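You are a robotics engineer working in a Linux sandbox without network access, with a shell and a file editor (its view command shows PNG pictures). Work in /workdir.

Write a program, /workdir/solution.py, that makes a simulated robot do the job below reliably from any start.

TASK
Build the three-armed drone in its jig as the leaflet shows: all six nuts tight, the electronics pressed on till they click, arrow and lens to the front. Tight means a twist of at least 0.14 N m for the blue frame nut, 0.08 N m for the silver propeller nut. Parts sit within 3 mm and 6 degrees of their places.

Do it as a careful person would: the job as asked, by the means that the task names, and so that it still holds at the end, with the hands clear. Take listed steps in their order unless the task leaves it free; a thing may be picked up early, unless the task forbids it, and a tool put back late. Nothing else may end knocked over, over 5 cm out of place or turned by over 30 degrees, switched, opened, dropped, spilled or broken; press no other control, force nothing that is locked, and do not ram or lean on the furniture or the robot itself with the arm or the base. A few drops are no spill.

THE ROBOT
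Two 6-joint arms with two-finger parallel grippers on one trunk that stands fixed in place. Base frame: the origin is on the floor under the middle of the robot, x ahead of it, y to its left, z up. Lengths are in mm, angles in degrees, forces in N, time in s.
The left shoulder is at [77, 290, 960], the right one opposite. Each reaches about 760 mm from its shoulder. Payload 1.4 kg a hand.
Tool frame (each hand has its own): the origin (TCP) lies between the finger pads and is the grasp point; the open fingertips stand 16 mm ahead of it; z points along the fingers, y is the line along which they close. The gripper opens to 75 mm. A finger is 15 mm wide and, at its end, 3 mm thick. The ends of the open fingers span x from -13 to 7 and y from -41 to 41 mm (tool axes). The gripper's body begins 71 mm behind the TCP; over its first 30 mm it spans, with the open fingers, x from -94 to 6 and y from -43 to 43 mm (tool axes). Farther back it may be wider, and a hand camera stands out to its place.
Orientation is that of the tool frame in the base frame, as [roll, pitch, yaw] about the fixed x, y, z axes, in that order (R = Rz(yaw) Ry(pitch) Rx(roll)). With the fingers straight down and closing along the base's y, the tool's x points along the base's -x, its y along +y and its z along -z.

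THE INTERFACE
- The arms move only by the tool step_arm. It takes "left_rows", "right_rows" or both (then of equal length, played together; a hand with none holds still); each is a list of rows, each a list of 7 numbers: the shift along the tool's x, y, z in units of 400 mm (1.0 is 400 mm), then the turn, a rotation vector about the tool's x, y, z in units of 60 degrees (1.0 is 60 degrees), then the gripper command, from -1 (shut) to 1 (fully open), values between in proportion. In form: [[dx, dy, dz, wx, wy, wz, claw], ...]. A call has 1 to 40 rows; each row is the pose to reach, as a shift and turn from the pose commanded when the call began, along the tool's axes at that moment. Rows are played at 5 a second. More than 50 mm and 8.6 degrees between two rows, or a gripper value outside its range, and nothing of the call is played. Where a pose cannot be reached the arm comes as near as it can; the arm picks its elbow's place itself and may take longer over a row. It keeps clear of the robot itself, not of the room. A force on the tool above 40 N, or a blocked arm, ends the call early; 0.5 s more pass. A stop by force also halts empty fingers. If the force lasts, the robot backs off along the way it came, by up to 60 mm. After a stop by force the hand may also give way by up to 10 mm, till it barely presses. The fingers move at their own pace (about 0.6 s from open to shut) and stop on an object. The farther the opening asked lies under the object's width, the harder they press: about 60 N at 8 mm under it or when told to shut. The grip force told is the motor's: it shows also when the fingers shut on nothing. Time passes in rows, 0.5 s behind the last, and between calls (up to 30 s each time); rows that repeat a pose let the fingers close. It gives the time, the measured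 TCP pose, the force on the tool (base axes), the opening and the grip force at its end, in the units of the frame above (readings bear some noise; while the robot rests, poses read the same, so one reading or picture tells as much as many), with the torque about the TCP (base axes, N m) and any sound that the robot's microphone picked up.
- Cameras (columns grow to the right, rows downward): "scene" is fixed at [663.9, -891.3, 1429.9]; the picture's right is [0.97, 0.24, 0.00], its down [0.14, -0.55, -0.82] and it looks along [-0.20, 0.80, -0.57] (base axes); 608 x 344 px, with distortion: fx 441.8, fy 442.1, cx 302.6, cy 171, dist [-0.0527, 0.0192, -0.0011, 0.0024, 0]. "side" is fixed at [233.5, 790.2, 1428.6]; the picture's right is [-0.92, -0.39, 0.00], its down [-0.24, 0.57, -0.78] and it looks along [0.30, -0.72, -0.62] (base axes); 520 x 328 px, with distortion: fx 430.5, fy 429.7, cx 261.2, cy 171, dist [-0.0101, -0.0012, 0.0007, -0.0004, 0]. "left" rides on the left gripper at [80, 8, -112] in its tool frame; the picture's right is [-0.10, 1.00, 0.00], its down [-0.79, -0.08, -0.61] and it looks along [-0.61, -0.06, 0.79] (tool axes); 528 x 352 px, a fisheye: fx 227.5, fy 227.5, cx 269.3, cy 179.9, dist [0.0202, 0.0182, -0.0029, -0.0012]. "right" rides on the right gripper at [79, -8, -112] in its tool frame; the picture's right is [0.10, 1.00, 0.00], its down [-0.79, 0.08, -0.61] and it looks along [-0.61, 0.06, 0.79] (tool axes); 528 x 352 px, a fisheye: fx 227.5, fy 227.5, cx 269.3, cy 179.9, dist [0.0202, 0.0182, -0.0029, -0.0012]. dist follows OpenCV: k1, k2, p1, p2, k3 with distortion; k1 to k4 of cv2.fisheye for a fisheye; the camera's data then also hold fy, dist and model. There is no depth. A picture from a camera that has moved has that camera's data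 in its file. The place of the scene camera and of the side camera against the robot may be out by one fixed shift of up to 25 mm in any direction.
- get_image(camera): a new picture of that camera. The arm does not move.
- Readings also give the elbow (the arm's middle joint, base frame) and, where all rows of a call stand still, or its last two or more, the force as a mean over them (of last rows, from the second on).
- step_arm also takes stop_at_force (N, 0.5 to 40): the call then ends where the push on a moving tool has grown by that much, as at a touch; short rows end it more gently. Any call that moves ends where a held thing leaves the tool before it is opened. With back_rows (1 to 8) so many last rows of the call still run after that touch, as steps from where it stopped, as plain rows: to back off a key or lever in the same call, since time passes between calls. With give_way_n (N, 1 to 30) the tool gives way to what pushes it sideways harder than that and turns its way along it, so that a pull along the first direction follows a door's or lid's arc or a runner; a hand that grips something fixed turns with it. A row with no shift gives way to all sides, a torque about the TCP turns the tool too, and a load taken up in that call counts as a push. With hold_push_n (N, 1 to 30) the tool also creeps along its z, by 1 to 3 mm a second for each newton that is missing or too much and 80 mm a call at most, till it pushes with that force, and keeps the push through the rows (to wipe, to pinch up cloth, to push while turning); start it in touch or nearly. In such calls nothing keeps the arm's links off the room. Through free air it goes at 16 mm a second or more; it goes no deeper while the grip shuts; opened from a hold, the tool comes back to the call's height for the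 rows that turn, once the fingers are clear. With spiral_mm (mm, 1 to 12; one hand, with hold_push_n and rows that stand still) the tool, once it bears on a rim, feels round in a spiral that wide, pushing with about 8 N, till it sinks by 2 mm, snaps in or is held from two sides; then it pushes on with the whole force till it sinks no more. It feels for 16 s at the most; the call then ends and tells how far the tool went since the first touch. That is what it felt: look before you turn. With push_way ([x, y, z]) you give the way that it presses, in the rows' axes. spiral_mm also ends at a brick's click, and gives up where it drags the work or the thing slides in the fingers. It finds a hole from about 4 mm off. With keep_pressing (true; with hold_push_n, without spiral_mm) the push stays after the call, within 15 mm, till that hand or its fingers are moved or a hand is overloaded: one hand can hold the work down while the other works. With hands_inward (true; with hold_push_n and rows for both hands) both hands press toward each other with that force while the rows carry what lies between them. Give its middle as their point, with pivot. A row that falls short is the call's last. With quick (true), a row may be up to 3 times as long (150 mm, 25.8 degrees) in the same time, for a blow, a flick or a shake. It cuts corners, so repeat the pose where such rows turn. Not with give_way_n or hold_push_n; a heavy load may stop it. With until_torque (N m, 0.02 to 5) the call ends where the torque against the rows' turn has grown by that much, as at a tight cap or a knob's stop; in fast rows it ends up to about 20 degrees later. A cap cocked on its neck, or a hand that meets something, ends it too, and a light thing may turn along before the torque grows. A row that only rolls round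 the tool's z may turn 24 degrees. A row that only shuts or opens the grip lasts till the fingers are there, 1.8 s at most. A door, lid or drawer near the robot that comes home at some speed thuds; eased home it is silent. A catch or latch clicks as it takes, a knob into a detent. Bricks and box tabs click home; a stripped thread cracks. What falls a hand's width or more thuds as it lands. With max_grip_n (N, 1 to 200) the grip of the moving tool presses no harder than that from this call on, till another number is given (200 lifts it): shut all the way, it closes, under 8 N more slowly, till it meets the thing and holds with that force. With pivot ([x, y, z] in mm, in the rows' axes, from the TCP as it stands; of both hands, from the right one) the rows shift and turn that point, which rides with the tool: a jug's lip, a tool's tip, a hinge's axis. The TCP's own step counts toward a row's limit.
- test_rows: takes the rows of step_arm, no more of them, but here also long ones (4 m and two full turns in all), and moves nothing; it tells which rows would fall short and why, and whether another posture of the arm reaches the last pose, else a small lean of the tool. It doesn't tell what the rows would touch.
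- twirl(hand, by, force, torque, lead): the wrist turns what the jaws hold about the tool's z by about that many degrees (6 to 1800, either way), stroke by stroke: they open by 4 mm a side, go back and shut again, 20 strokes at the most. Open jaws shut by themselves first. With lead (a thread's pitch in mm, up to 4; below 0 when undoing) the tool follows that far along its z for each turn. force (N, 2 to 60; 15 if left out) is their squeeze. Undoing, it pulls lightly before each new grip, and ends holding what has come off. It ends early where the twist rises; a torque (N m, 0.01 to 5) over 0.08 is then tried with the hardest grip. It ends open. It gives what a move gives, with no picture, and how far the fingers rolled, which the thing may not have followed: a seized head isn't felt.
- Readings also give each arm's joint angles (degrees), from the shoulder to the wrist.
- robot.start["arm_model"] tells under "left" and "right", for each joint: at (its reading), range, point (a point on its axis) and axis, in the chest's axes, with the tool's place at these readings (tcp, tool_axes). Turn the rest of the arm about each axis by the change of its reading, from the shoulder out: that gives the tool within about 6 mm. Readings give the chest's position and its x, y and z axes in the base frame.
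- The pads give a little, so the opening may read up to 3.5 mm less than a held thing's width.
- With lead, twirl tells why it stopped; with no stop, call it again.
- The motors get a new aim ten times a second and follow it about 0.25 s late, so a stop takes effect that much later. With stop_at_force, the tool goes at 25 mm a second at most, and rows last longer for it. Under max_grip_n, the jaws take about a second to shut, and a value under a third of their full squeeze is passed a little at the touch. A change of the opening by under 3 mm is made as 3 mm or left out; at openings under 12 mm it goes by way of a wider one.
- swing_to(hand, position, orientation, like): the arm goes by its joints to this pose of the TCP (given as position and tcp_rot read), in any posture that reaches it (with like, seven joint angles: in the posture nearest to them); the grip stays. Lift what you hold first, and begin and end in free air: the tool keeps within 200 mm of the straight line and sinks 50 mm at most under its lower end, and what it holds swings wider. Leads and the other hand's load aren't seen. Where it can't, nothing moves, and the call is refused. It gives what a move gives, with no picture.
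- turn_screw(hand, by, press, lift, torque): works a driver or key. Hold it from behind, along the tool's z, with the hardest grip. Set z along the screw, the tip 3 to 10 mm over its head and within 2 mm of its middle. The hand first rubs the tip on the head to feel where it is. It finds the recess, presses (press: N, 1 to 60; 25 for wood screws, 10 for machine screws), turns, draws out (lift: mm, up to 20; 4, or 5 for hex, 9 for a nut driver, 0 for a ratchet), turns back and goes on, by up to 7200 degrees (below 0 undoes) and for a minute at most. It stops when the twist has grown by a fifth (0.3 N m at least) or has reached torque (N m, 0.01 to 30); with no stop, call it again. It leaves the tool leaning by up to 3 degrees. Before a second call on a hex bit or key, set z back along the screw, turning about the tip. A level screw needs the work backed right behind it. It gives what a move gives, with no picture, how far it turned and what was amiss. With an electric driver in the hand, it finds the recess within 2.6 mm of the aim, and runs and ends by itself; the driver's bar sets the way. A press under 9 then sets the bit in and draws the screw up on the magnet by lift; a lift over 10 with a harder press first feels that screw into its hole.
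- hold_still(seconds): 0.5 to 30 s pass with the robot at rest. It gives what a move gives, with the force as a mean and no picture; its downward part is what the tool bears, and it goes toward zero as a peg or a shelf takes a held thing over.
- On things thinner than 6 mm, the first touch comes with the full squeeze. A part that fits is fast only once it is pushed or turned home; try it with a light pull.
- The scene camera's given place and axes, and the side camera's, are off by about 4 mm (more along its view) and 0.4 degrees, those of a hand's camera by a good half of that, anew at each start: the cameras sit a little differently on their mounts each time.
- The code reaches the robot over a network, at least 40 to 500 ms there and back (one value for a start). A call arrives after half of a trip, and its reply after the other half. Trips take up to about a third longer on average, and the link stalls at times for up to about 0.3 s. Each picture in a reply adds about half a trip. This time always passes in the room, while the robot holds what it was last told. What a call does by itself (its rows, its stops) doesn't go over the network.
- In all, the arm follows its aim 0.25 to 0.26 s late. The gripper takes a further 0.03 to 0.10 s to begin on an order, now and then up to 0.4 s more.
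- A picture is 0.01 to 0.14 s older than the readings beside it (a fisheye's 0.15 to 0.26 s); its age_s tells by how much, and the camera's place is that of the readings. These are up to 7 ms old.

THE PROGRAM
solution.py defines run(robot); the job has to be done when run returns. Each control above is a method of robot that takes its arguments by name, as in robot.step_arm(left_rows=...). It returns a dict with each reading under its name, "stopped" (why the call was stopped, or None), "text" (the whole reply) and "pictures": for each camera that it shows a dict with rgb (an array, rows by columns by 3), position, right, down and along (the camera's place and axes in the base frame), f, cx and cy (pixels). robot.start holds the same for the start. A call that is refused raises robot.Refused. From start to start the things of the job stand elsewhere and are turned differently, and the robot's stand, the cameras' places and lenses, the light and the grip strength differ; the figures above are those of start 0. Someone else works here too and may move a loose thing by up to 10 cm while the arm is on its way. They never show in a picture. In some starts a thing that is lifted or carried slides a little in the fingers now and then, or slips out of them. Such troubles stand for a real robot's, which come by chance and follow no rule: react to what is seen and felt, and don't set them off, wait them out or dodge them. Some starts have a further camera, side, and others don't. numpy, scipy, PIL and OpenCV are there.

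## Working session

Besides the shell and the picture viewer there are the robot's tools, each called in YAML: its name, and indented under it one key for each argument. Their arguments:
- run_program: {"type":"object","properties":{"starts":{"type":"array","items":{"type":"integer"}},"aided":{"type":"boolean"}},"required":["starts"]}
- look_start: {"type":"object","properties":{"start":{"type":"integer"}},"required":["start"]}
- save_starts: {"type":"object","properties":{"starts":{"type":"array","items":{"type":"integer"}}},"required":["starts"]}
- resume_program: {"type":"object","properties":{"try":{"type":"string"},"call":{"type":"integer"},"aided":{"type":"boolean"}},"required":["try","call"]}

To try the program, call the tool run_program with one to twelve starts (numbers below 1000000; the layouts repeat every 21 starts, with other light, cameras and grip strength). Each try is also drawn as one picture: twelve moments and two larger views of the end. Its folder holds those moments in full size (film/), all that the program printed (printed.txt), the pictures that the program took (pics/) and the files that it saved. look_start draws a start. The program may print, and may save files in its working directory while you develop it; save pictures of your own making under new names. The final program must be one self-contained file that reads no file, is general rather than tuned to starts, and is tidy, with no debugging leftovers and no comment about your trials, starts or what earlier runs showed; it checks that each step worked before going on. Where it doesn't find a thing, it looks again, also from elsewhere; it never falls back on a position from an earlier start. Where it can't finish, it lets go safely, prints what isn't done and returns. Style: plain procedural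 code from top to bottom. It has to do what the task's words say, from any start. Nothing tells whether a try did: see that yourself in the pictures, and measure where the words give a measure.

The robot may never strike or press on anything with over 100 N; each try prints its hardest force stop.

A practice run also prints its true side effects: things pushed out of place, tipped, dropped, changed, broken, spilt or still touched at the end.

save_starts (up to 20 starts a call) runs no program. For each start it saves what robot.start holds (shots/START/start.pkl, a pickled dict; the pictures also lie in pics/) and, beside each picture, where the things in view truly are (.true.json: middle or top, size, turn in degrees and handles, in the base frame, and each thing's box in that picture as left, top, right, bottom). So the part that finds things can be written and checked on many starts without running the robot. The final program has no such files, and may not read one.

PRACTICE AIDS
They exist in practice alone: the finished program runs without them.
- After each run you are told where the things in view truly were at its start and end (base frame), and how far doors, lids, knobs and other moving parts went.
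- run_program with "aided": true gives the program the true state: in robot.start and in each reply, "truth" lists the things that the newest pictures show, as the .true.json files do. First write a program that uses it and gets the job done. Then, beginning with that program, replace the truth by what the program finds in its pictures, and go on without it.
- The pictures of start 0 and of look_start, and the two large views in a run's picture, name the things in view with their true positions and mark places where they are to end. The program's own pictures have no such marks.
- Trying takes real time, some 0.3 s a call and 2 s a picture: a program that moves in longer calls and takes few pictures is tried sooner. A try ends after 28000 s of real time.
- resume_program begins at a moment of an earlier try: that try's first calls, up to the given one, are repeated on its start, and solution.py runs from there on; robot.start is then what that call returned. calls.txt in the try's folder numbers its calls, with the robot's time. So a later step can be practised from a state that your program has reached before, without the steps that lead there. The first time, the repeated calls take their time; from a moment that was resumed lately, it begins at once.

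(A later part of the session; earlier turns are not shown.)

View /workdir/runs/002_start1/pics/000_side.png

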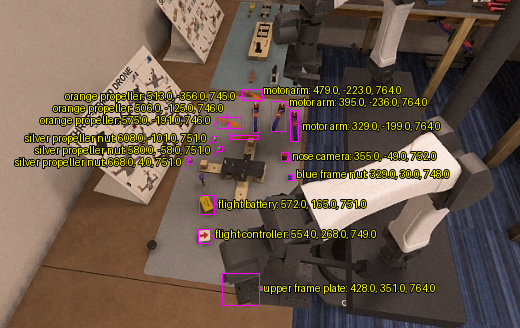

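```bash
cd /workdir; ls -R runs | head -30; python3 -c "
import json,glob,collections,pickle
import numpy as np
al=collections.defaultdict(list)
for s in range(20):
    d=json.load(open(f'shots/{s}/pics/000_scene.true.json'))
    st=pickle.load(open(f'shots/{s}/start.pkl','rb'))
    print(s,st['left_position'],st['right_position'],st['chest position'], st['pictures']['left']['f'],st['pictures']['right']['f'], st['pictures']['scene']['position'], st['pictures']['side']['position'])
    for t in d['things']:
        al[t['name']].append(t['centre']+[t['yaw'],t['tilt']]+t['foot_top_z']+[s])
for k,v in al.items():
    v=np.array(v); print(k,v.min(0),v.max(0))
print(np.array(al['upper frame plate']))
print(np.array(al['motor arm']))
"
```

```text
runs:
002_start1

runs/002_start1:
pics

runs/002_start1/pics:
000_left.json
000_left.png
000_right.json
000_right.png
000_scene.json
000_scene.png
000_side.json
000_side.png
0 [304.6, 141.2, 1012.1] [254.0, -473.6, 1005.7] [0.0, 0.1, 960.0] 227.5 227.5 [ 663.9 -891.3 1429.9] [ 233.5  790.2 1428.6]
1 [284.2, 429.6, 979.6] [288.8, -167.1, 980.4] [-0.0, -0.1, 959.9] 227.5 227.5 [ 698.1 -476.1 1598. ] [ 341.4  608.  1598.7]
2 [278.9, 437.9, 978.1] [288.3, -170.0, 1024.4] [-0.0, -0.1, 960.0] 227.5 227.5 [ 617.6 -570.8 1528.6] [ 312.4  290.6 1758.6]
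3 [278.5, 442.2, 1021.9] [244.6, -482.8, 978.8] [-0.1, 0.0, 960.1] 227.5 227.5 [ 216.5  502.8 1668.7] [ 195.7 -526.1 1666.6]
4 [299.8, 395.5, 1001.8] [283.6, -274.2, 980.1] [-0.0, 0.1, 960.1] 227.5 227.5 [ 348.9 -760.6 1476.3] [ 787.6  614.4 1496.4]
5 [305.1, 134.7, 980.8] [258.4, -469.5, 979.3] [0.1, -0.0, 959.9] 227.5 227.5 [  83.5  797.5 1120. ] [ 773.2 -694.4 1428.1]
6 [287.3, 421.6, 978.9] [310.7, -243.6, 1022.3] [0.2, 0.0, 960.1] 227.5 227.5 [ 250.9  171.8 1781.8] [ 826.5 -425.9 1555.8]
7 [290.7, 164.5, 1023.8] [269.5, -451.0, 976.7] [-0.1, 0.0, 960.1] 227.5 227.5 [ 112.5 -442.5 1663.7] [ 279.2  789.5 1388. ]
8 [252.8, 471.2, 979.9] [318.0, -110.2, 980.5] [0.0, -0.0, 959.9] 227.5 227.5 [ 726.9 -561.3 1575. ] [1157.5 -161.8 1418. ]
9 [289.2, 416.8, 978.6] [281.6, -174.3, 1024.4] [-0.2, -0.0, 959.7] 227.5 227.5 [ 259.9  492.1 1683.3] [ 360.3 -724.3 1506.5]
10 [298.5, 400.4, 977.6] [316.3, -236.3, 1027.8] [0.1, -0.0, 960.1] 227.5 227.5 [  71.6  376.2 1660.8] [  64.8 -754.2 1362.5]
11 [288.7, 423.3, 978.1] [314.5, -238.2, 1010.0] [0.1, 0.2, 960.0] 227.5 227.5 [  41.9 -637.8 1487.1] [ 537.1  750.1 1487.2]
12 [279.2, 434.5, 1005.1] [318.5, -232.8, 980.3] [0.0, -0.0, 959.9] 227.5 227.5 [ 830.4 -651.1 1863.3] [ 133.2  487.2 1611.8]
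13 [296.9, 406.8, 977.7] [304.9, -251.0, 980.6] [0.1, -0.0, 960.0] 227.5 227.5 [ 132.7  422.9 1657.4] [ 867.8 -357.1 1655.1]
14 [277.7, 441.3, 1006.7] [304.3, -136.3, 980.6] [0.0, 0.0, 960.0] 227.5 227.5 [  45.2 -739.2 1065.8] [ 281.8  522.8 1634.5]
15 [313.4, 113.5, 980.7] [250.0, -475.9, 979.6] [-0.1, 0.0, 959.9] 227.5 227.5 [ 108.1  757.1 1094.2] [ 633.  -807.3 1388.7]
16 [313.9, 114.9, 981.0] [253.3, -472.4, 979.7] [-0.1, 0.1, 959.9] 227.5 227.5 [ 805.6 -512.5 1583.3] [ 169.   861.1 1782.1]
17 [270.9, 449.2, 1011.3] [299.5, -147.8, 980.6] [0.2, -0.0, 959.9] 227.5 227.5 [ 862.3 -434.6 1542.4] [ 333.7  168.  1816.9]
18 [288.9, 371.3, 1023.0] [271.8, 19.8, 980.1] [0.0, -0.1, 960.0] 227.5 227.5 [ 572.8 -286.3 1625.4] [1058.8  -30.8 1955. ]
19 [301.8, 139.3, 1014.8] [252.4, -472.0, 1028.5] [0.0, 0.1, 960.0] 227.5 227.5 [ 250.  -537.3 1671.4] [ 125.1  636.7 1512.3]
motor arm [ 328. -328.  764. -107.    0.  742.  786.    0.] [629. 195. 764.  99.   0. 742. 786.  19.]
orange propeller [ 295. -471.  744. -179.    0.  736.  748.    0.] [802. 272. 746. 179.  16. 742. 755.  19.]
upper frame plate [ 122.  164.  760. -176.    0.  738.  778.    0.] [711. 518. 768. 156.   7. 750. 792.  19.]
blue frame nut [ 181.  -93.  748. -170.    0.  742.  754.    0.] [475. 357. 748. 141.   0. 742. 754.  19.]
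silver propeller nut [ 473. -263.  751. -161.    0.  742.  761.    0.] [688. 451. 751. 160.   0. 742. 761.  19.]
flight controller [ 295. -254.  749. -177.    0.  740.  756.    0.] [699. 349. 749. 148.   4. 742. 757.  19.]
flight battery [ 315.  -28.  750. -173.    0.  740.  760.    0.] [717. 524. 751. 168.   4. 742. 762.  19.]
nose camera [ 252. -423.  750. -177.    0.  740.  761.    0.] [705. 248. 752. 174.   0. 742. 763.  19.]
[[ 711.  297.  760. -105.    1.  740.  780.    0.]
 [ 428.  351.  764.   23.    4.  740.  788.    1.]
 [ 428.  247.  764.   -2.    4.  740.  788.    2.]
 [ 355.  324.  766.  -15.    6.  742.  790.    3.]
 [ 407.  200.  766.  -46.    4.  741.  791.    4.]
 [ 402.  331.  766.  -23.    6.  740.  792.    5.]
 [ 423.  366.  761. -176.    2.  740.  781.    6.]
 [ 422.  372.  765.  156.    4.  741.  789.    7.]
 [ 264.  424.  760.  -49.    0.  742.  778.    8.]
 [ 433.  240.  768.  -90.    0.  750.  786.    9.]
 [ 452.  164.  765. -175.    5.  741.  790.   10.]
 [ 502.  302.  764.  124.    6.  738.  791.   11.]
 [ 427.  290.  768.   -7.    0.  750.  786.   12.]
 [ 519.  273.  760.   25.    0.  742.  778.   13.]
 [ 515.  336.  765.   -4.    5.  739.  791.   14.]
 [ 450.  288.  766.  -84.    6.  741.  790.   15.]
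 [ 364.  322.  767.  -28.    7.  742.  792.   16.]
 [ 498.  390.  765.  133.    5.  738.  792.   17.]
 [ 122.  518.  760.  151.    0.  742.  778.   18.]
 [ 477.  351.  765.   -8.    5.  740.  790.   19.]]
[[ 349. -254.  764. -105.    0.  742.  786.    0.]
 [ 423. -230.  764.  -88.    0.  742.  786.    0.]
 [ 469. -222.  764.  -90.    0.  742.  786.    0.]
 [ 329. -199.  764.  -82.    0.  742.  786.    1.]
 [ 395. -236.  764. -101.    0.  742.  786.    1.]
 [ 479. -223.  764.  -83.    0.  742.  786.    1.]
 [ 342. -163.  764.  -89.    0.  742.  786.    2.]
 [ 407. -227.  764.  -90.    0.  742.  786.    2.]
 [ 532. -231.  764.  -75.    0.  742.  786.    2.]
 [ 335. -224.  764.  -88.    0.  742.  786.    3.]
 [ 419. -246.  764.  -86.    0.  742.  786.    3.]
 [ 469. -222.  764.  -90.    0.  742.  786.    3.]
 [ 337. -318.  764. -106.    0.  742.  786.    4.]
 [ 406. -285.  764.  -91.    0.  742.  786.    4.]
 [ 463. -323.  764.  -84.    0.  742.  786.    4.]
 [ 341. -192.  764.  -95.    0.  742.  786.    5.]
 [ 427. -256.  764.  -86.    0.  742.  786.    5.]
 [ 484. -236.  764.   93.    0.  742.  786.    5.]
 [ 341. -222.  764.  -93.    0.  742.  786.    6.]
 [ 420. -147.  764.  -90.    0.  742.  786.    6.]
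 [ 464. -212.  764.  -91.    0.  742.  786.    6.]
 [ 347. -153.  764.  -96.    0.  742.  786.    7.]
 [ 411. -214.  764.  -75.    0.  742.  786.    7.]
 [ 487. -186.  764.  -91.    0.  742.  786.    7.]
 [ 491. -201.  764.  -38.    0.  742.  786.    8.]
 [ 557. -174.  764.  -46.    0.  742.  786.    8.]
 [ 579.  -98.  764.  -54.    0.  742.  786.    8.]
 [ 330. -243.  764.  -98.    0.  742.  786.    9.]
 [ 404. -283.  764.  -97.    0.  742.  786.    9.]
 [ 475. -274.  764.  -76.    0.  742.  786.    9.]
 [ 356. -328.  764.   84.    0.  742.  786.   10.]
 [ 422. -325.  764.  -92.    0.  742.  786.   10.]
 [ 568. -294.  764. -107.    0.  742.  786.   10.]
 [ 356. -261.  764.  -89.    0.  742.  786.   11.]
 [ 402. -302.  764.  -92.    0.  742.  786.   11.]
 [ 472. -255.  764.   99.    0.  742.  786.   11.]
 [ 348. -227.  764. -104.    0.  742.  786.   12.]
 [ 412. -218.  764.  -88.    0.  742.  786.   12.]
 [ 555. -246.  764.  -72.    0.  742.  786.   12.]
 [ 328. -279.  764.  -83.    0.  742.  786.   13.]
 [ 407. -306.  764.  -77.    0.  742.  786.   13.]
 [ 532. -285.  764.  -92.    0.  742.  786.   13.]
 [ 339. -146.  764. -107.    0.  742.  786.   14.]
 [ 404. -226.  764.  -88.    0.  742.  786.   14.]
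 [ 473. -204.  764.  -93.    0.  742.  786.   14.]
 [ 347. -135.  764.  -96.    0.  742.  786.   15.]
 [ 410. -220.  764.  -77.    0.  742.  786.   15.]
 [ 543. -254.  764.  -62.    0.  742.  786.   15.]
 [ 360. -214.  764.  -86.    0.  742.  786.   16.]
 [ 418. -190.  764.  -86.    0.  742.  786.   16.]
 [ 505. -208.  764.  -89.    0.  742.  786.   16.]
 [ 375. -192.  764.  -97.    0.  742.  786.   17.]
 [ 444. -150.  764.  -85.    0.  742.  786.   17.]
 [ 541. -218.  764.  -96.    0.  742.  786.   17.]
 [ 461.   86.  764.  -32.    0.  742.  786.   18.]
 [ 557.  104.  764.  -46.    0.  742.  786.   18.]
 [ 629.  195.  764.  -18.    0.  742.  786.   18.]
 [ 357. -261.  764.  -97.    0.  742.  786.   19.]
 [ 417. -220.  764.  -94.    0.  742.  786.   19.]
 [ 469. -225.  764.  -92.    0.  742.  786.   19.]]
```

```bash
mkdir -p /workdir/dev; cd /workdir; cat > dev/geo.py <<'EOF'
import numpy as np, cv2, pickle, json
from scipy.spatial.transform import Rotation as Rot
def ray(p, uv):
    uv=np.asarray(uv,float).reshape(-1,1,2)
    K=np.array([[p['f'],0,p['cx']],[0,p.get('fy',p['f']),p['cy']],[0,0,1]])
    if p.get('model')=='fisheye': n=cv2.fisheye.undistortPoints(uv,K,np.array(p['dist'],float))
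    else: n=cv2.undistortPoints(uv,K,np.array(p['dist'],float))
    n=n.reshape(-1,2)
    R=np.array([p['right'],p['down'],p['along']])
    d=np.c_[n,np.ones(len(n))]@R
    return d/np.linalg.norm(d,axis=1,keepdims=True)
def onz(p,uv,z):
    d=ray(p,uv); o=np.array(p['position'])
    return o+d*((z-o[2])/d[:,2])[:,None]
def tri(ps,uvs):
    A=np.zeros((3,3));b=np.zeros(3)
    for p,uv in zip(ps,uvs):
        d=ray(p,uv)[0];M=np.eye(3)-np.outer(d,d);A+=M;b+=M@np.array(p['position'])
    return np.linalg.solve(A,b)
EOF
python3 -c "
import sys; sys.path.insert(0,'dev')
from geo import *
s=pickle.load(open('shots/0/start.pkl','rb'))['pictures']
a,b=s['scene'],s['side']
for u,v in [((1536,240),(210,255)),((1658,532),(523,63)),((1297,815),(684,335)),((1293,487),(455,587))]:
    print(tri([a,b],[np.array(u)/3,np.array(v)/3]))
for n,u,v in [('stud front',(1035,510),(791,485)),('post front',(1122,540),(710,487)),('postR',(930,600),(910,447)),('postL',(988,447),(808,620)),('green',(1209,495),(572,560)),('gps',(1202,612),(667,438)),('ant',(1086,578),(769,423))]:
    print(n,tri([a,b],[np.array(u)/3,np.array(v)/3]))
"
```

```text
[ 916.21079823  193.21127173 1012.18989837]
[ 923.19403477 -224.43960621 1013.36966114]
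[ 771.76217179 -228.21008021  754.34935005]
[766.08591375 188.25731262 752.20751612]
stud front [548.88916822  21.67976914 801.19025982]
post front [621.78861794  24.94912441 780.37137464]
postR [485.40957261 -93.25245133 781.40776367]
postL [485.31796866 143.10602967 780.33116441]
green [689.91950557 135.92241686 764.70435201]
gps [694.4623334  -39.82073168 768.22587075]
ant [602.3516555  -56.98749286 798.01692511]
```

```bash
cd /workdir; cat > dev/lib0.py <<'EOF'
import numpy as np, cv2, pickle, json, time
from scipy.spatial.transform import Rotation as Rot
LOG=[]
def rpy(a): return Rot.from_euler('xyz',a,degrees=True).as_matrix()
def to_rpy(R): return Rot.from_matrix(R).as_euler('xyz',degrees=True)
def rv(v): return Rot.from_rotvec(v,degrees=True).as_matrix()
DOWN=np.diag([-1.,1,-1])
def down(yaw=0,pitch=0): return rv([0,0,yaw])@rv([0,-pitch,0])@DOWN
S={}
def init(robot):
    S['robot']=robot; S['last']=robot.start
    for h in ('left','right'):
        S[h]={'p':np.array(robot.start[h+'_position'],float),'R':rpy(robot.start[h+'_tcp_rot']),'g':1.0}
    LOG.append(('start',robot.start))
def log(tag,r):
    LOG.append((tag,r)); S['last']=r
def save():
    pickle.dump(LOG,open('log.pkl','wb'))
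def rows_to(h,p,R,g,step=45.,turn=8.,hold=0):
    c=S[h]
    d=c['R'].T@(np.array(p,float)-c['p']); w=Rot.from_matrix(c['R'].T@R).as_rotvec(degrees=True)
    n=max(1,int(np.ceil(max(np.linalg.norm(d)/step,np.linalg.norm(w)/turn))))
    rows=[[float(x) for x in list(d*k/n/400)+list(w*k/n/60)+[g]] for k in range(1,n+1)]
    return rows+[rows[-1]]*hold
def move(h,p=None,R=None,g=None,step=45.,turn=8.,hold=0,tag='move',**kw):
    c=S[h]
    p=c['p'] if p is None else np.array(p,float); R=c['R'] if R is None else R; g=c['g'] if g is None else g
    t0=time.time()
    r=S['robot'].step_arm(**{h+'_rows':rows_to(h,p,R,g,step,turn,hold)},**kw)
    c['p'],c['R'],c['g']=p,R,g
    log(tag,r)
    e=np.array(r[h+'_position'])-p; er=Rot.from_matrix(rpy(r[h+'_tcp_rot'])@R.T).as_rotvec(degrees=True)
    print(tag,h,'t',r['t'],'cmd',p.round(1),'err',e.round(1),er.round(1),'F',r[h+'_ft_force'],'w',r[h+'_gripper_width'],'stop',r['stopped'],list(r['pictures']),'real %.1f'%(time.time()-t0))
    return r
def pic(cam,tag='pic'):
    t0=time.time()
    r=S['robot'].get_image(camera=cam); LOG.append((tag,r))
    print(tag,cam,'real %.1f'%(time.time()-t0))
    return r['pictures'][cam]
EOF
cat > dev/e1.py <<'EOF'
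def run(robot):
    init(robot)
    print(robot.start.keys()); print(robot.start.get('truth'))
    try:
        move('right',[300,-400,1000],down())
        r=move('left',[480,25,950],down(),hold=2); print(r['text']); print(r.keys())
        r=robot.get_image(camera='left'); print(r['text'],r.keys()); LOG.append(('p',r))
        move('left',[500,25,880],down(),hold=2); pic('left')
        move('left',[560,25,880],down(),hold=2); pic('left')
        move('left',[600,100,980],down(0,45),hold=2); pic('left')
        n=np.array([-0.865,0,0.5]); up=np.array([0.5,0,0.865]); c=np.array([845,-18,882.])
        for h,ys in (('left',(150,50)),('right',(-50,-150))):
            if h=='right':
                move('left',[600,200,1000],down(0,45)); move('left',[400,300,1000],down())
                move('right',[600,-100,980],down(0,45),hold=2)
            for y in ys:
                for u in (120,40,-30):
                    p=c+up*u+n*45+[0,y,0]
                    print(robot.test_rows(**{h+'_rows':rows_to(h,p,down(0,45),1.0)})['text'])
                    move(h,p,down(0,45),hold=2,step=30); pic(h)
    finally:
        save()
EOF
cat dev/lib0.py dev/e1.py > solution.py
```

```text
(no output)
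```

run_program:
  starts: [0]
  aided: true

```text
start 0: the program ran to its end; ended at 35 s after 48 calls; force stops 0; side effects: none; picture: runs/003_start0/film.png
truly, at the start (base frame, mm): motor arm middle [349.0, -254.0, 764.0], turned -105.0 degrees; orange propeller middle [556.0, -216.0, 746.0], turned 111.0 degrees; motor arm middle [423.0, -230.0, 764.0], turned -88.0 degrees; orange propeller middle [608.0, -314.0, 746.0], turned -2.0 degrees; motor arm middle [469.0, -222.0, 764.0], turned -90.0 degrees; orange propeller middle [489.0, -362.0, 744.0], turned -12.0 degrees; upper frame plate middle [711.0, 297.0, 760.0], turned -105.0 degrees; blue frame nut middle [425.0, 155.0, 748.0], turned -6.0 degrees; blue frame nut middle [338.0, 118.0, 748.0], turned -95.0 degrees; blue frame nut middle [363.0, 173.0, 748.0], turned -94.0 degrees; silver propeller nut middle [536.0, -98.0, 751.0], turned -99.0 degrees; silver propeller nut middle [568.0, -138.0, 751.0], turned 36.0 degrees; silver propeller nut middle [678.0, 97.0, 751.0], turned 160.0 degrees; flight controller middle [410.0, 349.0, 749.0], turned 18.0 degrees; flight battery middle [443.0, 225.0, 751.0], turned -77.0 degrees; nose camera middle [348.0, -105.0, 752.0], turned 141.0 degrees
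truly, at the end (base frame, mm): motor arm middle [349.0, -254.0, 764.0], turned -105.0 degrees; orange propeller middle [556.0, -216.0, 746.0], turned 111.0 degrees; motor arm middle [423.0, -230.0, 764.0], turned -88.0 degrees; orange propeller middle [608.0, -314.0, 746.0], turned -2.0 degrees; motor arm middle [469.0, -222.0, 764.0], turned -90.0 degrees; orange propeller middle [489.0, -362.0, 744.0], turned -12.0 degrees; upper frame plate middle [711.0, 297.0, 760.0], turned -105.0 degrees; blue frame nut middle [425.0, 155.0, 748.0], turned -6.0 degrees; blue frame nut middle [338.0, 118.0, 748.0], turned -95.0 degrees; blue frame nut middle [363.0, 173.0, 748.0], turned -94.0 degrees; silver propeller nut middle [536.0, -98.0, 751.0], turned -99.0 degrees; silver propeller nut middle [568.0, -138.0, 751.0], turned 36.0 degrees; silver propeller nut middle [678.0, 97.0, 751.0], turned 160.0 degrees; flight controller middle [410.0, 349.0, 749.0], turned 18.0 degrees; flight battery middle [443.0, 225.0, 751.0], turned -77.0 degrees; nose camera middle [348.0, -105.0, 752.0], turned 141.0 degrees
 0.6
every row is in reach
move left t 12.4 cmd [791.1 132.  878.6] err [-217.2   46.6   12.2] [-0.1  0.  -0.2] F [-0.3, 0.2, -0.5] w 74.9 stop None [] real 0.6
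pic left real 0.7
left hand would fall short: row 5 (row 5: the arm is stretched; short by 34.0 mm and 0.0 degrees; no clear posture reaches the last pose from here; it does with the tool turned by [0.0, -30.0, 0.0] degrees about the base axes)
move left t 14.2 cmd [ 866.1   32.  1008.3] err [-232.6   64.4   -5.1] [-0.4 -0.8 -0.3] F [-2.1, 1.3, -0.1] w 74.9 stop None [] real 0.6
pic left real 0.5
every row is in reach
move left t 16.0 cmd [826.1  32.  939.1] err [-233.7   62.7  -11. ] [ 0.1  0.1 -0.1] F [1.0, -1.5, -0.2] w 74.9 stop None [] real 0.6
pic left real 0.5
every row is in reach
move left t 17.7 cmd [791.1  32.  878.6] err [-232.7   64.1  -10.6] [ 0.1 -0.  -0.1] F [1.7, 0.0, -0.8] w 74.9 stop None [] real 0.5
pic left real 0.7
move left t 19.8 cmd [ 600.  200. 1000.] err [-233.1   63.2   -7.6] [-0.2 -1.1  0.1] F [0.6, 0.5, 0.4] w 74.9 stop None [] real 0.8
move left t 21.5 cmd [ 400.  300. 1000.] err [-228.9   64.6  -12.4] [-0.  -1.3 -0.2] F [0.8, -0.3, 0.5] w 74.9 stop None [] real 0.7
move right t 24.5 cmd [ 600. -100.  980.] err [-0.1  1.   4.1] [ 0.4 -0.   0.4] F [0.5, -1.2, 0.6] w 74.9 stop None [] real 1.0
right hand would fall short: row 1, 2, 3, 4, 5, 6 (row 1: the arm is stretched; short by 7.0 mm and 0.0 degrees; no clear posture reaches the last pose from here)
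move right t 25.5 cmd [ 866.1  -68.  1008.3] err [-224.7  -24.6  -20.4] [ 0.6 -0.9 -0. ] F [0.9, 0.9, 0.2] w 74.9 stop None [] real 0.4
pic right real 0.6
every row is in reach
move right t 27.2 cmd [826.1 -68.  939.1] err [-224.2  -26.7  -26.6] [0.1 0.1 0.2] F [0.1, 1.4, 0.2] w 74.9 stop None [] real 0.7
pic right real 0.6
every row is in reach
move right t 28.9 cmd [791.1 -68.  878.6] err [-225.9  -28.4  -29.4] [-0.1  0.7  0.4] F [1.1, 0.4, 0.0] w 74.9 stop None [] real 0.6
pic right real 0.6
every row is in reach
move right t 31.4 cmd [ 866.1 -168.  1008.3] err [-223.   -26.3  -19.4] [-0.  -0.3 -0.3] F [-1.0, -0.2, -0.7] w 74.9 stop None [] real 1.1
pic right real 0.8
every row is in reach
move right t 33.1 cmd [ 826.1 -168.   939.1] err [-222.3  -25.8  -26. ] [-0.   0.5  0.3] F [0.7, 0.8, -0.2] w 74.9 stop None [] real 0.9
pic right real 0.6
every row is in reach
move right t 34.8 cmd [ 791.1 -168.   878.6] err [-226.4  -28.2  -27.2] [-0.   0.7  0.3] F [0.1, -0.1, 0.0] w 74.9 stop None [] real 0.6
pic right real 0.6
```

```bash
cd /workdir; ls runs/003_start0 runs/003_start0/*/; cut -c1-600 runs/003_start0/printed.txt | head -80; cat runs/003_start0/calls.txt | cut -c1-200 | head -20
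```

```text
runs/003_start0:
calls.txt
film
film.png
log.pkl
pics
printed.txt
solution.py

runs/003_start0/film/:
00_0s.png
01_7s.png
02_7s.png
03_12s.png
04_12s.png
05_18s.png
06_18s.png
07_24s.png
08_24s.png
09_31s.png
10_31s.png
11_35s.png

runs/003_start0/pics/:
000_left.json
000_left.png
000_right.json
000_right.png
000_scene.json
000_scene.png
000_side.json
000_side.png
003_left.json
003_left.png
005_left.json
005_left.png
007_left.json
007_left.png
010_left.json
010_left.png
013_left.json
013_left.png
016_left.json
016_left.png
020_left.json
020_left.png
023_left.json
023_left.png
026_left.json
026_left.png
030_left.json
030_left.png
037_right.json
037_right.png
040_right.json
040_right.png
043_right.json
043_right.png
047_right.json
047_right.png
050_right.json
050_right.png
053_right.json
053_right.png
dict_keys(['stopped', 'text', 't', 'left_position', 'left_tcp_rot', 'left_ft_force', 'left_wrist_torque', 'left_gripper_width', 'left_grasp_force', 'left_joint angles', 'left_elbow', 'right_position', 'right_tcp_rot', 'right_ft_force', 'right_wrist_torque', 'right_gripper_width', 'right_grasp_force', 'right_joint angles', 'right_elbow', 'chest position', 'chest axes', 'truth', 'pictures', 'arm_model'])
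[{'name': 'motor arm', 'centre': [349.0, -254.0, 764.0], 'size': [128.0, 27.0, 44.0], 'yaw': -105.0, 'tilt': 0, 'foot_top_z': [742.0, 786.0]}, {'name': 'orange propeller', 'centre': [556.0, -216.0, 746.0], 'size': [101.0, 14.0, 8.0], 'yaw': 111.0, 'tilt': 0, 'foot_top_z': [742.0, 750.0]}, {'name': 'motor arm', 'centre': [423.0, -230.0, 764.0], 'size': [128.0, 27.0, 44.0], 'yaw': -88.0, 'tilt': 0, 'foot_top_z': [742.0, 786.0]}, {'name': 'orange propeller', 'centre': [608.0, -314.0, 746.0], 'size': [101.0, 14.0, 8.0], 'yaw': -2.0, 'tilt': 0, 'foot_top_z': [742.0, 750.0]}, {'name': 'motor arm', '
move right t 1.0 cmd [ 300. -400. 1000.] err [-2.1  3.   1.2] [-0.2 -0.1  0.2] F [-1.6, -1.0, -0.3] w 74.9 stop None [] real 0.4
move left t 2.1 cmd [480.  25. 950.] err [-88.7  58.8  28.4] [ 0.  -0.8  0.1] F [-1.0, 0.8, -0.7] w 74.9 stop None [] real 0.4
t: 2.1
left_position: [391.3, 83.8, 978.4]
left_tcp_rot: [180.0, 0.8, -179.9]
left_ft_force: [-1.0, 0.8, -0.7]
left_wrist_torque: [0.01, -0.04, 0.04]
left_gripper_width: 74.9
left_grasp_force: 0.1
left_joint angles: [30.1, 38.2, 0.0, 53.7, 87.4, 90.4, 30.1]
left_elbow: [217.9, 208.0, 1168.1]
left hand out of reach, approached as far as the arm can: row 3 (row 3: joint 4 at its end (1 is at the shoulder); short by 23.0 mm and 0.0 degrees)
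right_position: [298.1, -397.3, 1000.7]
right_tcp_rot: [-179.8, 0.1, -179.8]
right_ft_force: [-0.2, 0.4, 0.4]
right_wrist_torque: [-0.02, 0.0, 0.03]
right_gripper_width: 74.9
right_grasp_force: 0.1
right_joint angles: [-18.9, 5.7, 0.0, 93.9, 80.3, 90.1, -19.1]
right_elbow: [104.0, -314.9, 1223.0]
left joints allow a turn about the tool's z of: [10.0, -90.0]
chest position: [0.0, 0.1, 960.0]
chest axes: [[1.0, 0.0, 0.0], [0.0, 1.0, 0.0], [0.0, 0.0, 1.0]]
dict_keys(['stopped', 'text', 't', 'left_position', 'left_tcp_rot', 'left_ft_force', 'left_wrist_torque', 'left_gripper_width', 'left_grasp_force', 'left_joint angles', 'left_elbow', 'left hand out of reach, approached as far as the arm can', 'right_position', 'right_tcp_rot', 'right_ft_force', 'right_wrist_torque', 'right_gripper_width', 'right_grasp_force', 'right_joint angles', 'right_elbow', "left joints allow a turn about the tool's z of", 'chest position', 'chest axes', 'truth', 'pictures'])
taken dict_keys(['stopped', 'text', 'taken', 'truth', 'pictures'])
move left t 3.6 cmd [500.  25. 880.] err [-89.1  57.7  30.1] [ 0.2 -0.6  0.1] F [0.2, -0.6, 1.0] w 74.9 stop None [] real 0.5
pic left real 0.5
move left t 4.7 cmd [560.  25. 880.] err [-95.5  57.3  29.5] [-0.4 -1.5  0.1] F [3.0, -1.7, 0.8] w 74.9 stop None [] real 0.4
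pic left real 0.6
move left t 7.0 cmd [600. 100. 980.] err [-96.1  56.8  27.1] [-0.1 -0.4 -0.2] F [0.4, -0.8, -0.3] w 74.9 stop None [] real 0.7
pic left real 0.6
left hand would fall short: row 4, 5, 6 (row 4: the arm can't take that pose from this posture; short by 34.0 mm and 0.0 degrees; no clear posture reaches the last pose from here)
move left t 9.0 cmd [ 866.1  132.  1008.3] err [-217.    46.8   21.7] [-0.3 -1.5  0.1] F [1.6, -0.3, 0.9] w 74.9 stop None [] real 0.6
pic left real 0.5
every row is in reach
move left t 10.7 cmd [826.1 132.  939.1] err [-216.9   46.7   14.1] [-0.1 -0.1 -0.1] F [1.4, -0.6, -0.3] w 74.9 stop None [] real 0.6
pic left real 0.6
every row is in reach
move left t 12.4 cmd [791.1 132.  878.6] err [-217.2   46.6   12.2] [-0.1  0.  -0.2] F [-0.3, 0.2, -0.5] w 74.9 stop None [] real 0.6
pic left real 0.7
left hand would fall short: row 5 (row 5: the arm is stretched; short by 34.0 mm and 0.0 degrees; no clear posture reaches the last pose from here; it does with the tool turned by [0.0, -30.0, 0.0] degrees about the base axes)
move left t 14.2 cmd [ 866.1   32.  1008.3] err [-232.6   64.4   -5.1] [-0.4 -0.8 -0.3] F [-2.1, 1.3, -0.1] w 74.9 stop None [] real 0.6
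pic left real 0.5
every row is in reach
move left t 16.0 cmd [826.1  32.  939.1] err [-233.7   62.7  -11. ] [ 0.1  0.1 -0.1] F [1.0, -1.5, -0.2] w 74.9 stop None [] real 0.6
pic left real 0.5
every row is in reach
move left t 17.7 cmd [791.1  32.  878.6] err [-232.7   64.1  -10.6] [ 0.1 -0.  -0.1] F [1.7, 0.0, -0.8] w 74.9 stop None [] real 0.5
pic left real 0.7
move left t 19.8 cmd [ 600.  200. 1000.] err [-233.1   63.2   -7.6] [-0.2 -1.1  0.1] F [0.6, 0.5, 0.4] w 74.9 stop None [] real 0.8
move left t 21.5 cmd [ 400.  300. 1000.] err [-228.9   64.6  -12.4] [-0.  -1.3 -0.2] F [0.8, -0.3, 0.5] w 74.9 stop None [] real 0.7
move right t 24.5 cmd [ 600. -100.  980.] err [-0.1  1.   4.1] [ 0.4 -0.   0.4] F [0.5, -1.2, 0.6] w 74.9 stop None [] real 1.0
right hand would fall short: row 1, 2, 3, 4, 5, 6 (row 1: the arm is stretched; short by 7.0 mm and 0.0 degrees; no clear posture reaches the last pose from here)
move right t 25.5 cmd [ 866.1  -68.  1008.3] err [-224.7  -24.6  -20.4] [ 0.6 -0.9 -0. ] F [0.9, 0.9, 0.2] w 74.9 stop None [] real 0.4
pic right real 0.6
every row is in reach
move right t 27.2 cmd [826.1 -68.  939.1] err [-224.2  -26.7  -26.6] [0.1 0.1 0.2] F [0.1, 1.4, 0.2] w 74.9 stop None [] real 0.7
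pic right real 0.6
every row is in reach
move right t 28.9 cmd [791.1 -68.  878.6] err [-225.9  -28.4  -29.4] [-0.1  0.7  0.4] F [1.1, 0.4, 0.0] w 74.9 stop None [] real 0.6
pic right real 0.6
every row is in reach
move right t 31.4 cmd [ 866.1 -168.  1008.3] err [-223.   -26.3  -19.4] [-0.  -0.3 -0.3] F [-1.0, -0.2, -0.7] w 74.9 stop None [] real 1.1
pic right real 0.8
every row is in reach
move right t 33.1 cmd [ 826.1 -168.   939.1] err [-222.3  -25.8  -26. ] [-0.   0.5  0.3] F [0.7, 0.8, -0.2] w 74.9 stop None [] real 0.9
pic right real 0.6
every row is in reach
move right t 34.8 cmd [ 791.1 -168.   878.6] err [-226.4  -28.2  -27.2] [-0.   0.7  0.3] F [0.1, -0.1, 0.0] w 74.9 stop None [] real 0.6
pic right real 0.6
1 1.0 s step_arm
2 2.1 s step_arm
3 2.2 s get_image
4 3.6 s step_arm
5 3.6 s get_image
6 4.7 s step_arm
7 4.8 s get_image
8 7.0 s step_arm
9 7.0 s get_image
10 7.1 s test_rows
11 9.0 s step_arm
12 9.0 s get_image
13 9.1 s test_rows
14 10.7 s step_arm
15 10.7 s get_image
16 10.8 s test_rows
17 12.4 s step_arm
18 12.4 s get_image
19 12.5 s test_rows
20 14.2 s step_arm
```

View /workdir/runs/003_start0/film.png

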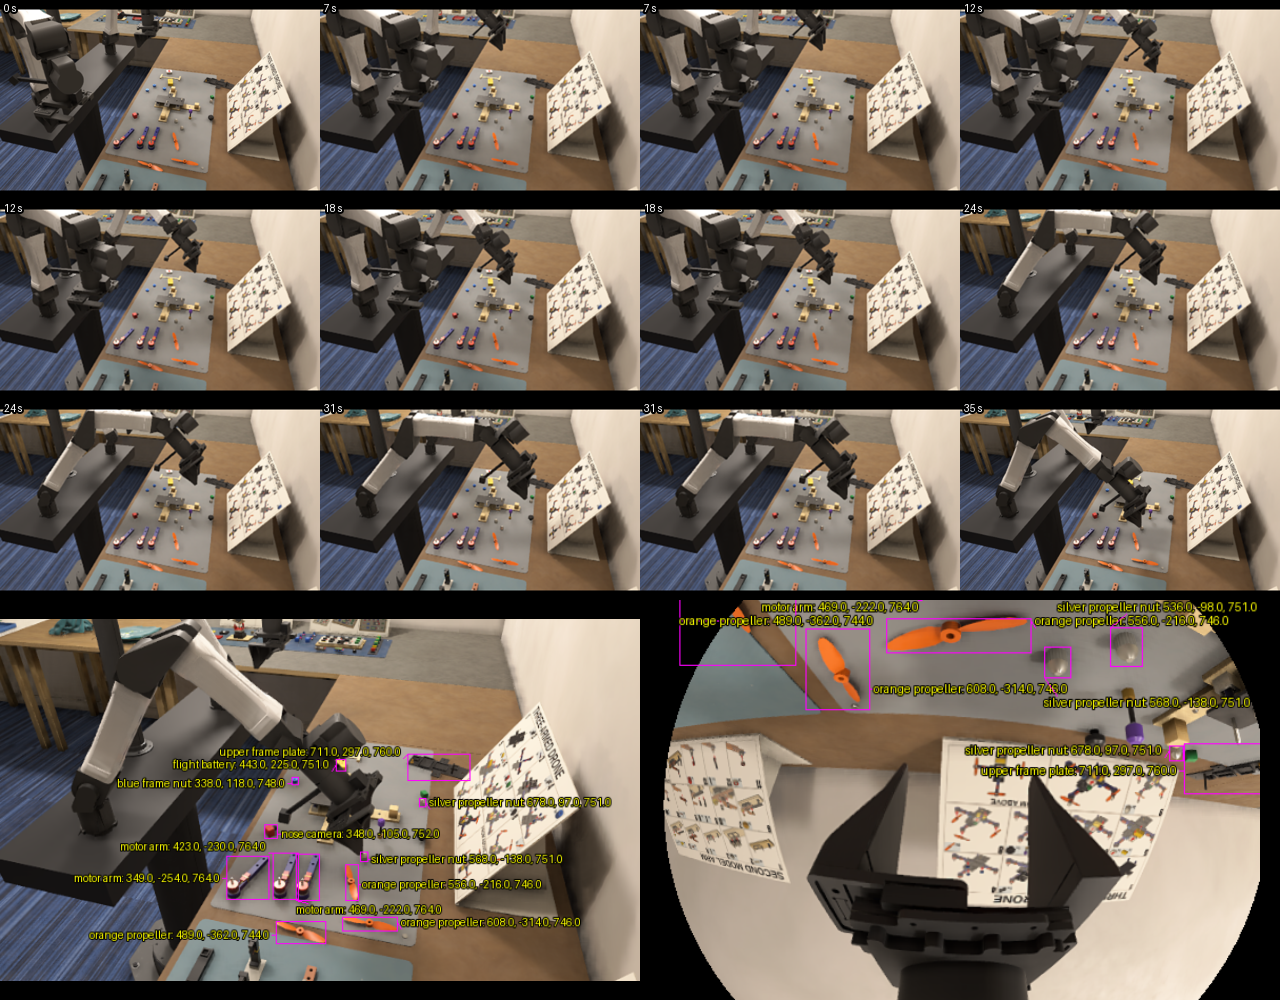

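```bash
cd /workdir; cat > dev/kin.py <<'EOF'
import numpy as np
from scipy.spatial.transform import Rotation as Rot
def rv(v): return Rot.from_rotvec(v,degrees=True).as_matrix()
def rpy(a): return Rot.from_euler('xyz',a,degrees=True).as_matrix()
DOWN=np.diag([-1.,1,-1])
def down(yaw=0,pitch=0): return rv([0,0,yaw])@rv([0,-pitch,0])@DOWN
L1,L2,BEND,L3,L4,OFF=264.,252.24,13.76,74.,166.6,44.
def ik(h,p,R):
    s=1 if h=='left' else -1
    W=np.array(p,float)-OFF*R[:,0]-L4*R[:,2]-[60,300*s,960]
    az=np.arctan2(W[1],W[0]); e=np.array([np.cos(az),np.sin(az),0]); n=np.array([-e[1],e[0],0])
    z=R[:,2]; zr,zn=z@e,z@n
    pitch=np.arctan2(zr,z[2])%(2*np.pi)
    u=np.sin(pitch)*e+np.cos(pitch)*np.array([0,0,1.])
    r=np.hypot(W[0],W[1])-20-L3*np.sin(pitch); hh=W[2]-L3*np.cos(pitch)
    d=np.hypot(r,hh)
    c=np.clip((d*d-L1*L1-L2*L2)/(2*L1*L2),-1,1); b=np.arccos(c)
    q2=np.degrees(np.arctan2(r,hh)-np.arctan2(L2*np.sin(b),L1+L2*np.cos(b))); q3=np.degrees(b)+BEND
    q4=np.degrees(pitch)-q2-q3
    q5=90+np.degrees(np.arcsin(zn))
    x0=np.cross(n,u)
    q6=np.degrees(np.arctan2(R[:,0]@np.cross(z,x0),R[:,0]@x0))
    return np.array([np.degrees(az),q2,q3,q4,q5,q6]),L1+L2-d
EOF
python3 -c "
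import sys; sys.path.insert(0,'dev')
from kin import *
import pickle
L=pickle.load(open('runs/003_start0/log.pkl','rb'))
for t,r in L[::3]:
    if 'left_position' in r:
        for h in ('left','right'):
            q,m=ik(h,r[h+'_position'],rpy(r[h+'_tcp_rot']))
            print(h,q.round(1),round(m,1),r[h+'_joint angles'])
"
cat > dev/pnp0.py <<'EOF'
import sys; sys.path.insert(0,'dev')
from geo import *
from scipy.optimize import least_squares
def proj(p,X,R=None,o=None):
    R=np.array([p['right'],p['down'],p['along']]) if R is None else R
    o=np.array(p['position']) if o is None else o
    c=(np.asarray(X,float)-o)@R.T
    if p['model']=='fisheye':
        r=np.hypot(c[:,0],c[:,1]); th=np.arctan2(r,c[:,2]); k=p['dist']
        td=th*(1+k[0]*th**2+k[1]*th**4+k[2]*th**6+k[3]*th**8)
        return np.c_[p['f']*td*c[:,0]/r+p['cx'],p['fy']*td*c[:,1]/r+p['cy']]
    x,y=c[:,0]/c[:,2],c[:,1]/c[:,2];k=p['dist'];r2=x*x+y*y;g=1+k[0]*r2+k[1]*r2*r2+k[4]*r2**3
    return np.c_[p['f']*(x*g+2*k[2]*x*y+k[3]*(r2+2*x*x))+p['cx'],p['fy']*(y*g+k[2]*(r2+2*y*y)+2*k[3]*x*y)+p['cy']]
if __name__=='__main__':
  for s in range(20):
    st=pickle.load(open(f'shots/{s}/start.pkl','rb'))
    for c in ('left','right','scene','side'):
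        p=st['pictures'][c]; T=json.load(open(f'shots/{s}/pics/000_{c}.true.json'))['things']
        T=[t for t in T if 'box' in t and max(t['size'])<60]
        X=np.array([t['centre'] for t in T]); uv=np.array([[(t['box'][0]+t['box'][2])/2,(t['box'][1]+t['box'][3])/2] for t in T])
        R0=np.array([p['right'],p['down'],p['along']])
        f=lambda x:np.r_[(proj(p,X,R0@Rot.from_rotvec(x[:3],degrees=True).as_matrix().T,p['position']+x[3:])-uv).ravel(),x[3:]/30]
        r=least_squares(f,np.zeros(6),loss='soft_l1')
        print(s,c,len(T),r.x.round(1),np.sqrt(np.mean(r.fun**2)).round(2),'raw',np.abs(f(np.zeros(6))).mean().round(1))
EOF
python3 dev/pnp0.py
```

```text
left [-29.   12.8  82.8  84.1  90.4 -29. ] 90.9 [29.0, 12.8, 0.0, 82.9, 84.1, 90.4, 29.1]
right [-35.6   4.7  93.8  81.1  89.1 -35.4] 120.8 [-35.5, 4.7, 0.0, 93.9, 81.0, 90.9, -35.4]
left [-26.   58.8  32.5  87.2  90.3 -26.1] 6.9 [26.0, 58.8, 0.0, 32.5, 87.2, 90.3, 26.1]
right [-18.9   5.7  93.8  80.3  89.8 -19.1] 120.8 [-18.9, 5.7, 0.0, 93.9, 80.3, 90.1, -19.1]
left [-14.7  35.9  72.2  27.8 100.2 -10.5] 65.6 [14.7, 35.9, 0.0, 72.1, 27.8, 100.2, 10.4]
right [-18.9   5.7  93.8  80.4  89.8 -19.1] 120.7 [-18.9, 5.7, 0.0, 93.8, 80.3, 90.1, -19.1]
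left [-24.7  40.3  70.1  27.4 107.1 -17.9] 61.2 [24.7, 40.3, 0.0, 70.1, 27.4, 107.1, 17.9]
right [-18.9   5.7  93.8  80.3  89.8 -19.1] 120.8 [-18.9, 5.7, 0.0, 93.8, 80.3, 90.1, -19.1]
left [ 23.1 -24.  121.4  81.4  89.5  23.2] 211.5 [-23.1, -24.1, 0.0, 121.5, 81.3, 89.5, -23.2]
right [23.8 41.4 55.7 40.3 73.9 17.2] 34.1 [23.8, 41.4, 0.0, 55.7, 40.3, 106.1, 17.3]
left [ 23.1 -24.  121.4  81.4  89.5  23.2] 211.5 [-23.1, -24.1, 0.0, 121.5, 81.3, 89.5, -23.2]
right [24.2 43.  69.2 25.5 73.4 17.6] 59.3 [24.2, 43.0, 0.0, 69.2, 25.5, 106.5, 17.5]
left [ 23.1 -24.1 121.6  81.3  89.5  23.3] 212.2 [-23.1, -24.1, 0.0, 121.7, 81.3, 89.5, -23.2]
right [13.  35.6 81.5 19.1 81.1  9.1] 87.5 [13.0, 35.7, 0.0, 81.4, 19.1, 98.9, 9.2]
0 left 8 [ 3.1 -2.6 -1.7 -4.8 -3.  -6.7] 0.34 raw 5.0
0 right 8 [-0.6 -1.2 -0.9 -5.2  0.3  6.8] 0.26 raw 2.9
0 scene 9 [-0.4 -0.1  0.1 -8.3  6.  -4. ] 0.31 raw 2.5
0 side 9 [  0.3  -0.6  -0.1 -16.7  -2.7 -10.8] 0.29 raw 4.1
1 left 7 [ -2.3  -0.4   2.3  -5.2  -5.7 -16.1] 0.4 raw 2.9
1 right 8 [  0.4  -3.8  -0.4 -10.9   5.2  -9.4] 0.41 raw 3.9
1 scene 9 [  0.1  -0.5  -0.2 -13.4   8.8  -8. ] 0.3 raw 1.1
1 side 7 [  0.1  -1.    0.  -15.1   6.8  -8.9] 0.27 raw 1.5
2 left 7 [-0.4 -0.7  1.6 -6.2  0.5 -4.9] 0.35 raw 2.5
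2 right 8 [-4.3 -1.8  6.7 -6.  -4.5 -8.4] 0.31 raw 7.6
2 scene 9 [ 0.1 -0.9  0.   5.3  8.8 -6.7] 0.28 raw 3.4
2 side 9 [  0.1  -0.3  -0.2   5.2   5.7 -17.7] 0.32 raw 2.5
3 left 8 [ -0.2  -5.1   1.4 -12.1   6.6 -18.8] 0.33 raw 8.1
3 right 8 [-0.3  1.6  0.2 -1.5  8.   5.3] 0.39 raw 3.4
3 scene 9 [ -1.1  -0.    0.3  -1.    7.5 -18.9] 0.3 raw 0.8
3 side 9 [-0.4 -0.4  0.3 -3.  -0.8 -2.1] 0.24 raw 1.0
4 left 7 [-1.5 -0.3  0.4 -2.1 -5.3 -4.2] 0.29 raw 3.5
4 right 8 [ -1.   -3.5   1.8 -10.6  -0.4  -4. ] 0.29 raw 2.8
4 scene 8 [-0.4 -0.8 -0.4 -4.6 -7.4 -6.6] 0.35 raw 4.4
4 side 9 [ -0.5  -0.9   0.   -6.1  -7.9 -11.3] 0.33 raw 2.0
5 left 7 [-0.7  0.5  1.3 -4.4 -2.2  1.2] 0.36 raw 1.7
5 right 8 [-0.8 -0.7  1.5 -0.3 -5.3 -5.8] 0.35 raw 2.9
5 scene 9 [ 0.3 -0.3  0.2 -6.7 -9.2 -8.5] 0.49 raw 2.3
5 side 9 [-0.1 -0.4  0.3 -6.2 -3.7 -5.6] 0.36 raw 2.7
6 left 8 [ 1.3 -2.  -4.9 -4.4 10.  -9.4] 1.26 raw 6.2
6 right 7 [ -1.2  -3.2  -0.2 -11.1   3.3  -4.7] 0.28 raw 3.1
6 scene 9 [ -0.8   0.5   0.1  -0.1   3.  -13.3] 0.25 raw 2.7
6 side 9 [ -0.1  -1.1   0.1 -20.4  -5.3  -4. ] 0.44 raw 2.6
7 left 7 [ -1.4  -3.7  -2.3 -11.    4.6 -14.5] 0.36 raw 5.0
7 right 8 [-0.4 -0.7  2.  -2.3 -0.3 -1.3] 0.33 raw 3.9
7 scene 9 [ -0.3  -0.9   0.2  -3.9   6.1 -10.8] 0.37 raw 1.4
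7 side 9 [ -0.1  -0.5   0.1  -3.1  -7.3 -12.9] 0.38 raw 0.7
8 left 8 [-3.5  1.4  0.1  1.8 -4.4 -0.1] 0.39 raw 7.2
8 right 7 [-2.5  2.4  0.7  2.2 -7.7  5.7] 0.36 raw 8.8
8 scene 8 [-0.2 -0.6  0.2 -9.7  1.4  1.1] 0.3 raw 1.1
8 side 9 [  0.2  -0.5   0.  -14.1   4.3   0.8] 0.35 raw 1.0
9 left 9 [-1.1  1.7 -0.   1.1 -1.2 -3.4] 0.82 raw 3.0
9 right 7 [  0.8  -5.6  -0.7 -23.1  12.5 -11.1] 0.49 raw 7.1
9 scene 9 [ -0.5  -1.2   0.   -8.4  -7.3 -20.3] 0.49 raw 2.4
9 side 9 [-0.2 -0.6  0.  -5.7 -6.6 -5.4] 0.3 raw 1.8
10 left 7 [  0.7  -4.8  -0.1 -12.   -1.5 -16.5] 0.3 raw 3.7
10 right 8 [ -1.4  -3.   -0.  -10.6   3.7  -2.5] 0.24 raw 3.5
10 scene 9 [ -0.5  -0.7  -0.1 -17.6  13.1 -19.2] 0.35 raw 2.8
10 side 9 [ -0.9  -0.3  -0.7 -16.8  19.5   4.3] 1.35 raw 1.8
11 left 9 [ 0.9 -2.6 -1.9 -9.2  4.7 -2.4] 0.73 raw 1.9
11 right 8 [ 0.1 -0.9 -4.  -1.2  3.8 -6.6] 0.32 raw 5.9
11 scene 9 [-1.   0.2 -0.1 -6.8  7.1  2.3] 0.43 raw 3.0
11 side 9 [  0.5  -0.4  -0.  -12.5  -6.   -3.5] 0.28 raw 2.1
12 left 7 [ -4.6   1.6  -0.9   3.2   0.5 -14.5] 0.45 raw 6.5
12 right 6 [ 0.4 -2.6  0.1 -5.5 -1.2  2.6] 0.26 raw 3.4
12 scene 9 [-0.4 -0.5  0.   2.8  8.4 -2.9] 0.33 raw 3.0
12 side 7 [ -0.3  -1.    0.2  -8.8   4.  -18.3] 0.3 raw 1.6
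13 left 8 [-0.4 -0.5  1.   3.   1.1 -0.2] 0.53 raw 3.4
13 right 8 [-2.6 -1.7 -0.1 -3.5  1.9 -5.2] 0.24 raw 4.2
13 scene 9 [  0.1   0.2  -0.3 -12.8   7.7  -8.4] 0.24 raw 5.2
13 side 9 [ -0.2  -0.7   0.1 -21.5   2.9 -10.3] 0.33 raw 1.8
14 left 8 [-1.7  2.7  0.6  1.   0.7  1.2] 0.43 raw 3.1
14 right 8 [-4.6 -0.3  3.1  2.5  0.2  3.4] 0.4 raw 4.3
14 scene 9 [  0.1   0.2   0.    3.5   0.1 -14.2] 0.3 raw 2.8
14 side 9 [ 0.2  0.  -0.4  7.9 -6.5 -7. ] 0.33 raw 0.6
15 left 7 [-1.  -2.9  0.  -6.9  2.6 -9.9] 0.23 raw 2.9
15 right 7 [ 2.3 -3.  -0.7 -2.7 -6.4 -5.3] 0.24 raw 6.7
15 scene 8 [ -0.2  -0.1   0.   -9.3   8.5 -18.4] 0.32 raw 4.9
15 side 9 [  0.1  -0.6  -0.1 -13.7   8.  -10.4] 0.44 raw 1.0
16 left 6 [-0.3  0.7 -0.1  2.2  8.4 -5.3] 0.26 raw 2.6
16 right 9 [-0.1  1.1 -0.5 -3.5  8.6  4.3] 0.24 raw 1.8
16 scene 9 [-0.7 -0.3 -0.1  4.2  6.8  4.5] 0.36 raw 2.0
16 side 8 [ 0.5 -0.7 -0.  -3.  -6.9 -7. ] 0.24 raw 2.0
17 left 9 [ -1.7  -1.2   1.4   3.5  -0.9 -31.5] 1.03 raw 2.8
17 right 7 [-0.8  1.2 -3.5  4.2  5.9 -2.1] 0.42 raw 5.5
17 scene 9 [-0.1 -0.3 -0.   5.8  5.8 -5.4] 0.24 raw 2.8
17 side 9 [ 0.3 -0.1 -0.1  3.5 -0.4 -8.7] 0.29 raw 1.1
18 left 9 [-0.7 -1.3 -0.3 -4.8  2.  -1.4] 0.23 raw 2.0
18 right 9 [-2.3 -0.4 -0.4  4.2 -1.4 -5. ] 0.46 raw 5.7
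18 scene 8 [  0.8  -0.3   0.3  -4.5   4.1 -10.1] 0.3 raw 2.1
18 side 9 [ 0.3 -0.2  0.  -5.2  1.  -2. ] 0.29 raw 1.2
19 left 7 [-2.8 -1.6  0.3 -3.4 -1.5 -8.4] 0.37 raw 5.7
19 right 7 [-0.2  0.2  2.4  4.2  4.  -4.6] 0.31 raw 4.8
19 scene 9 [-0.7 -0.  -0.2 -8.8  3.8  6.6] 0.19 raw 1.6
19 side 9 [  0.1  -0.7  -0.1 -19.    1.5 -17.9] 0.38 raw 3.8
```

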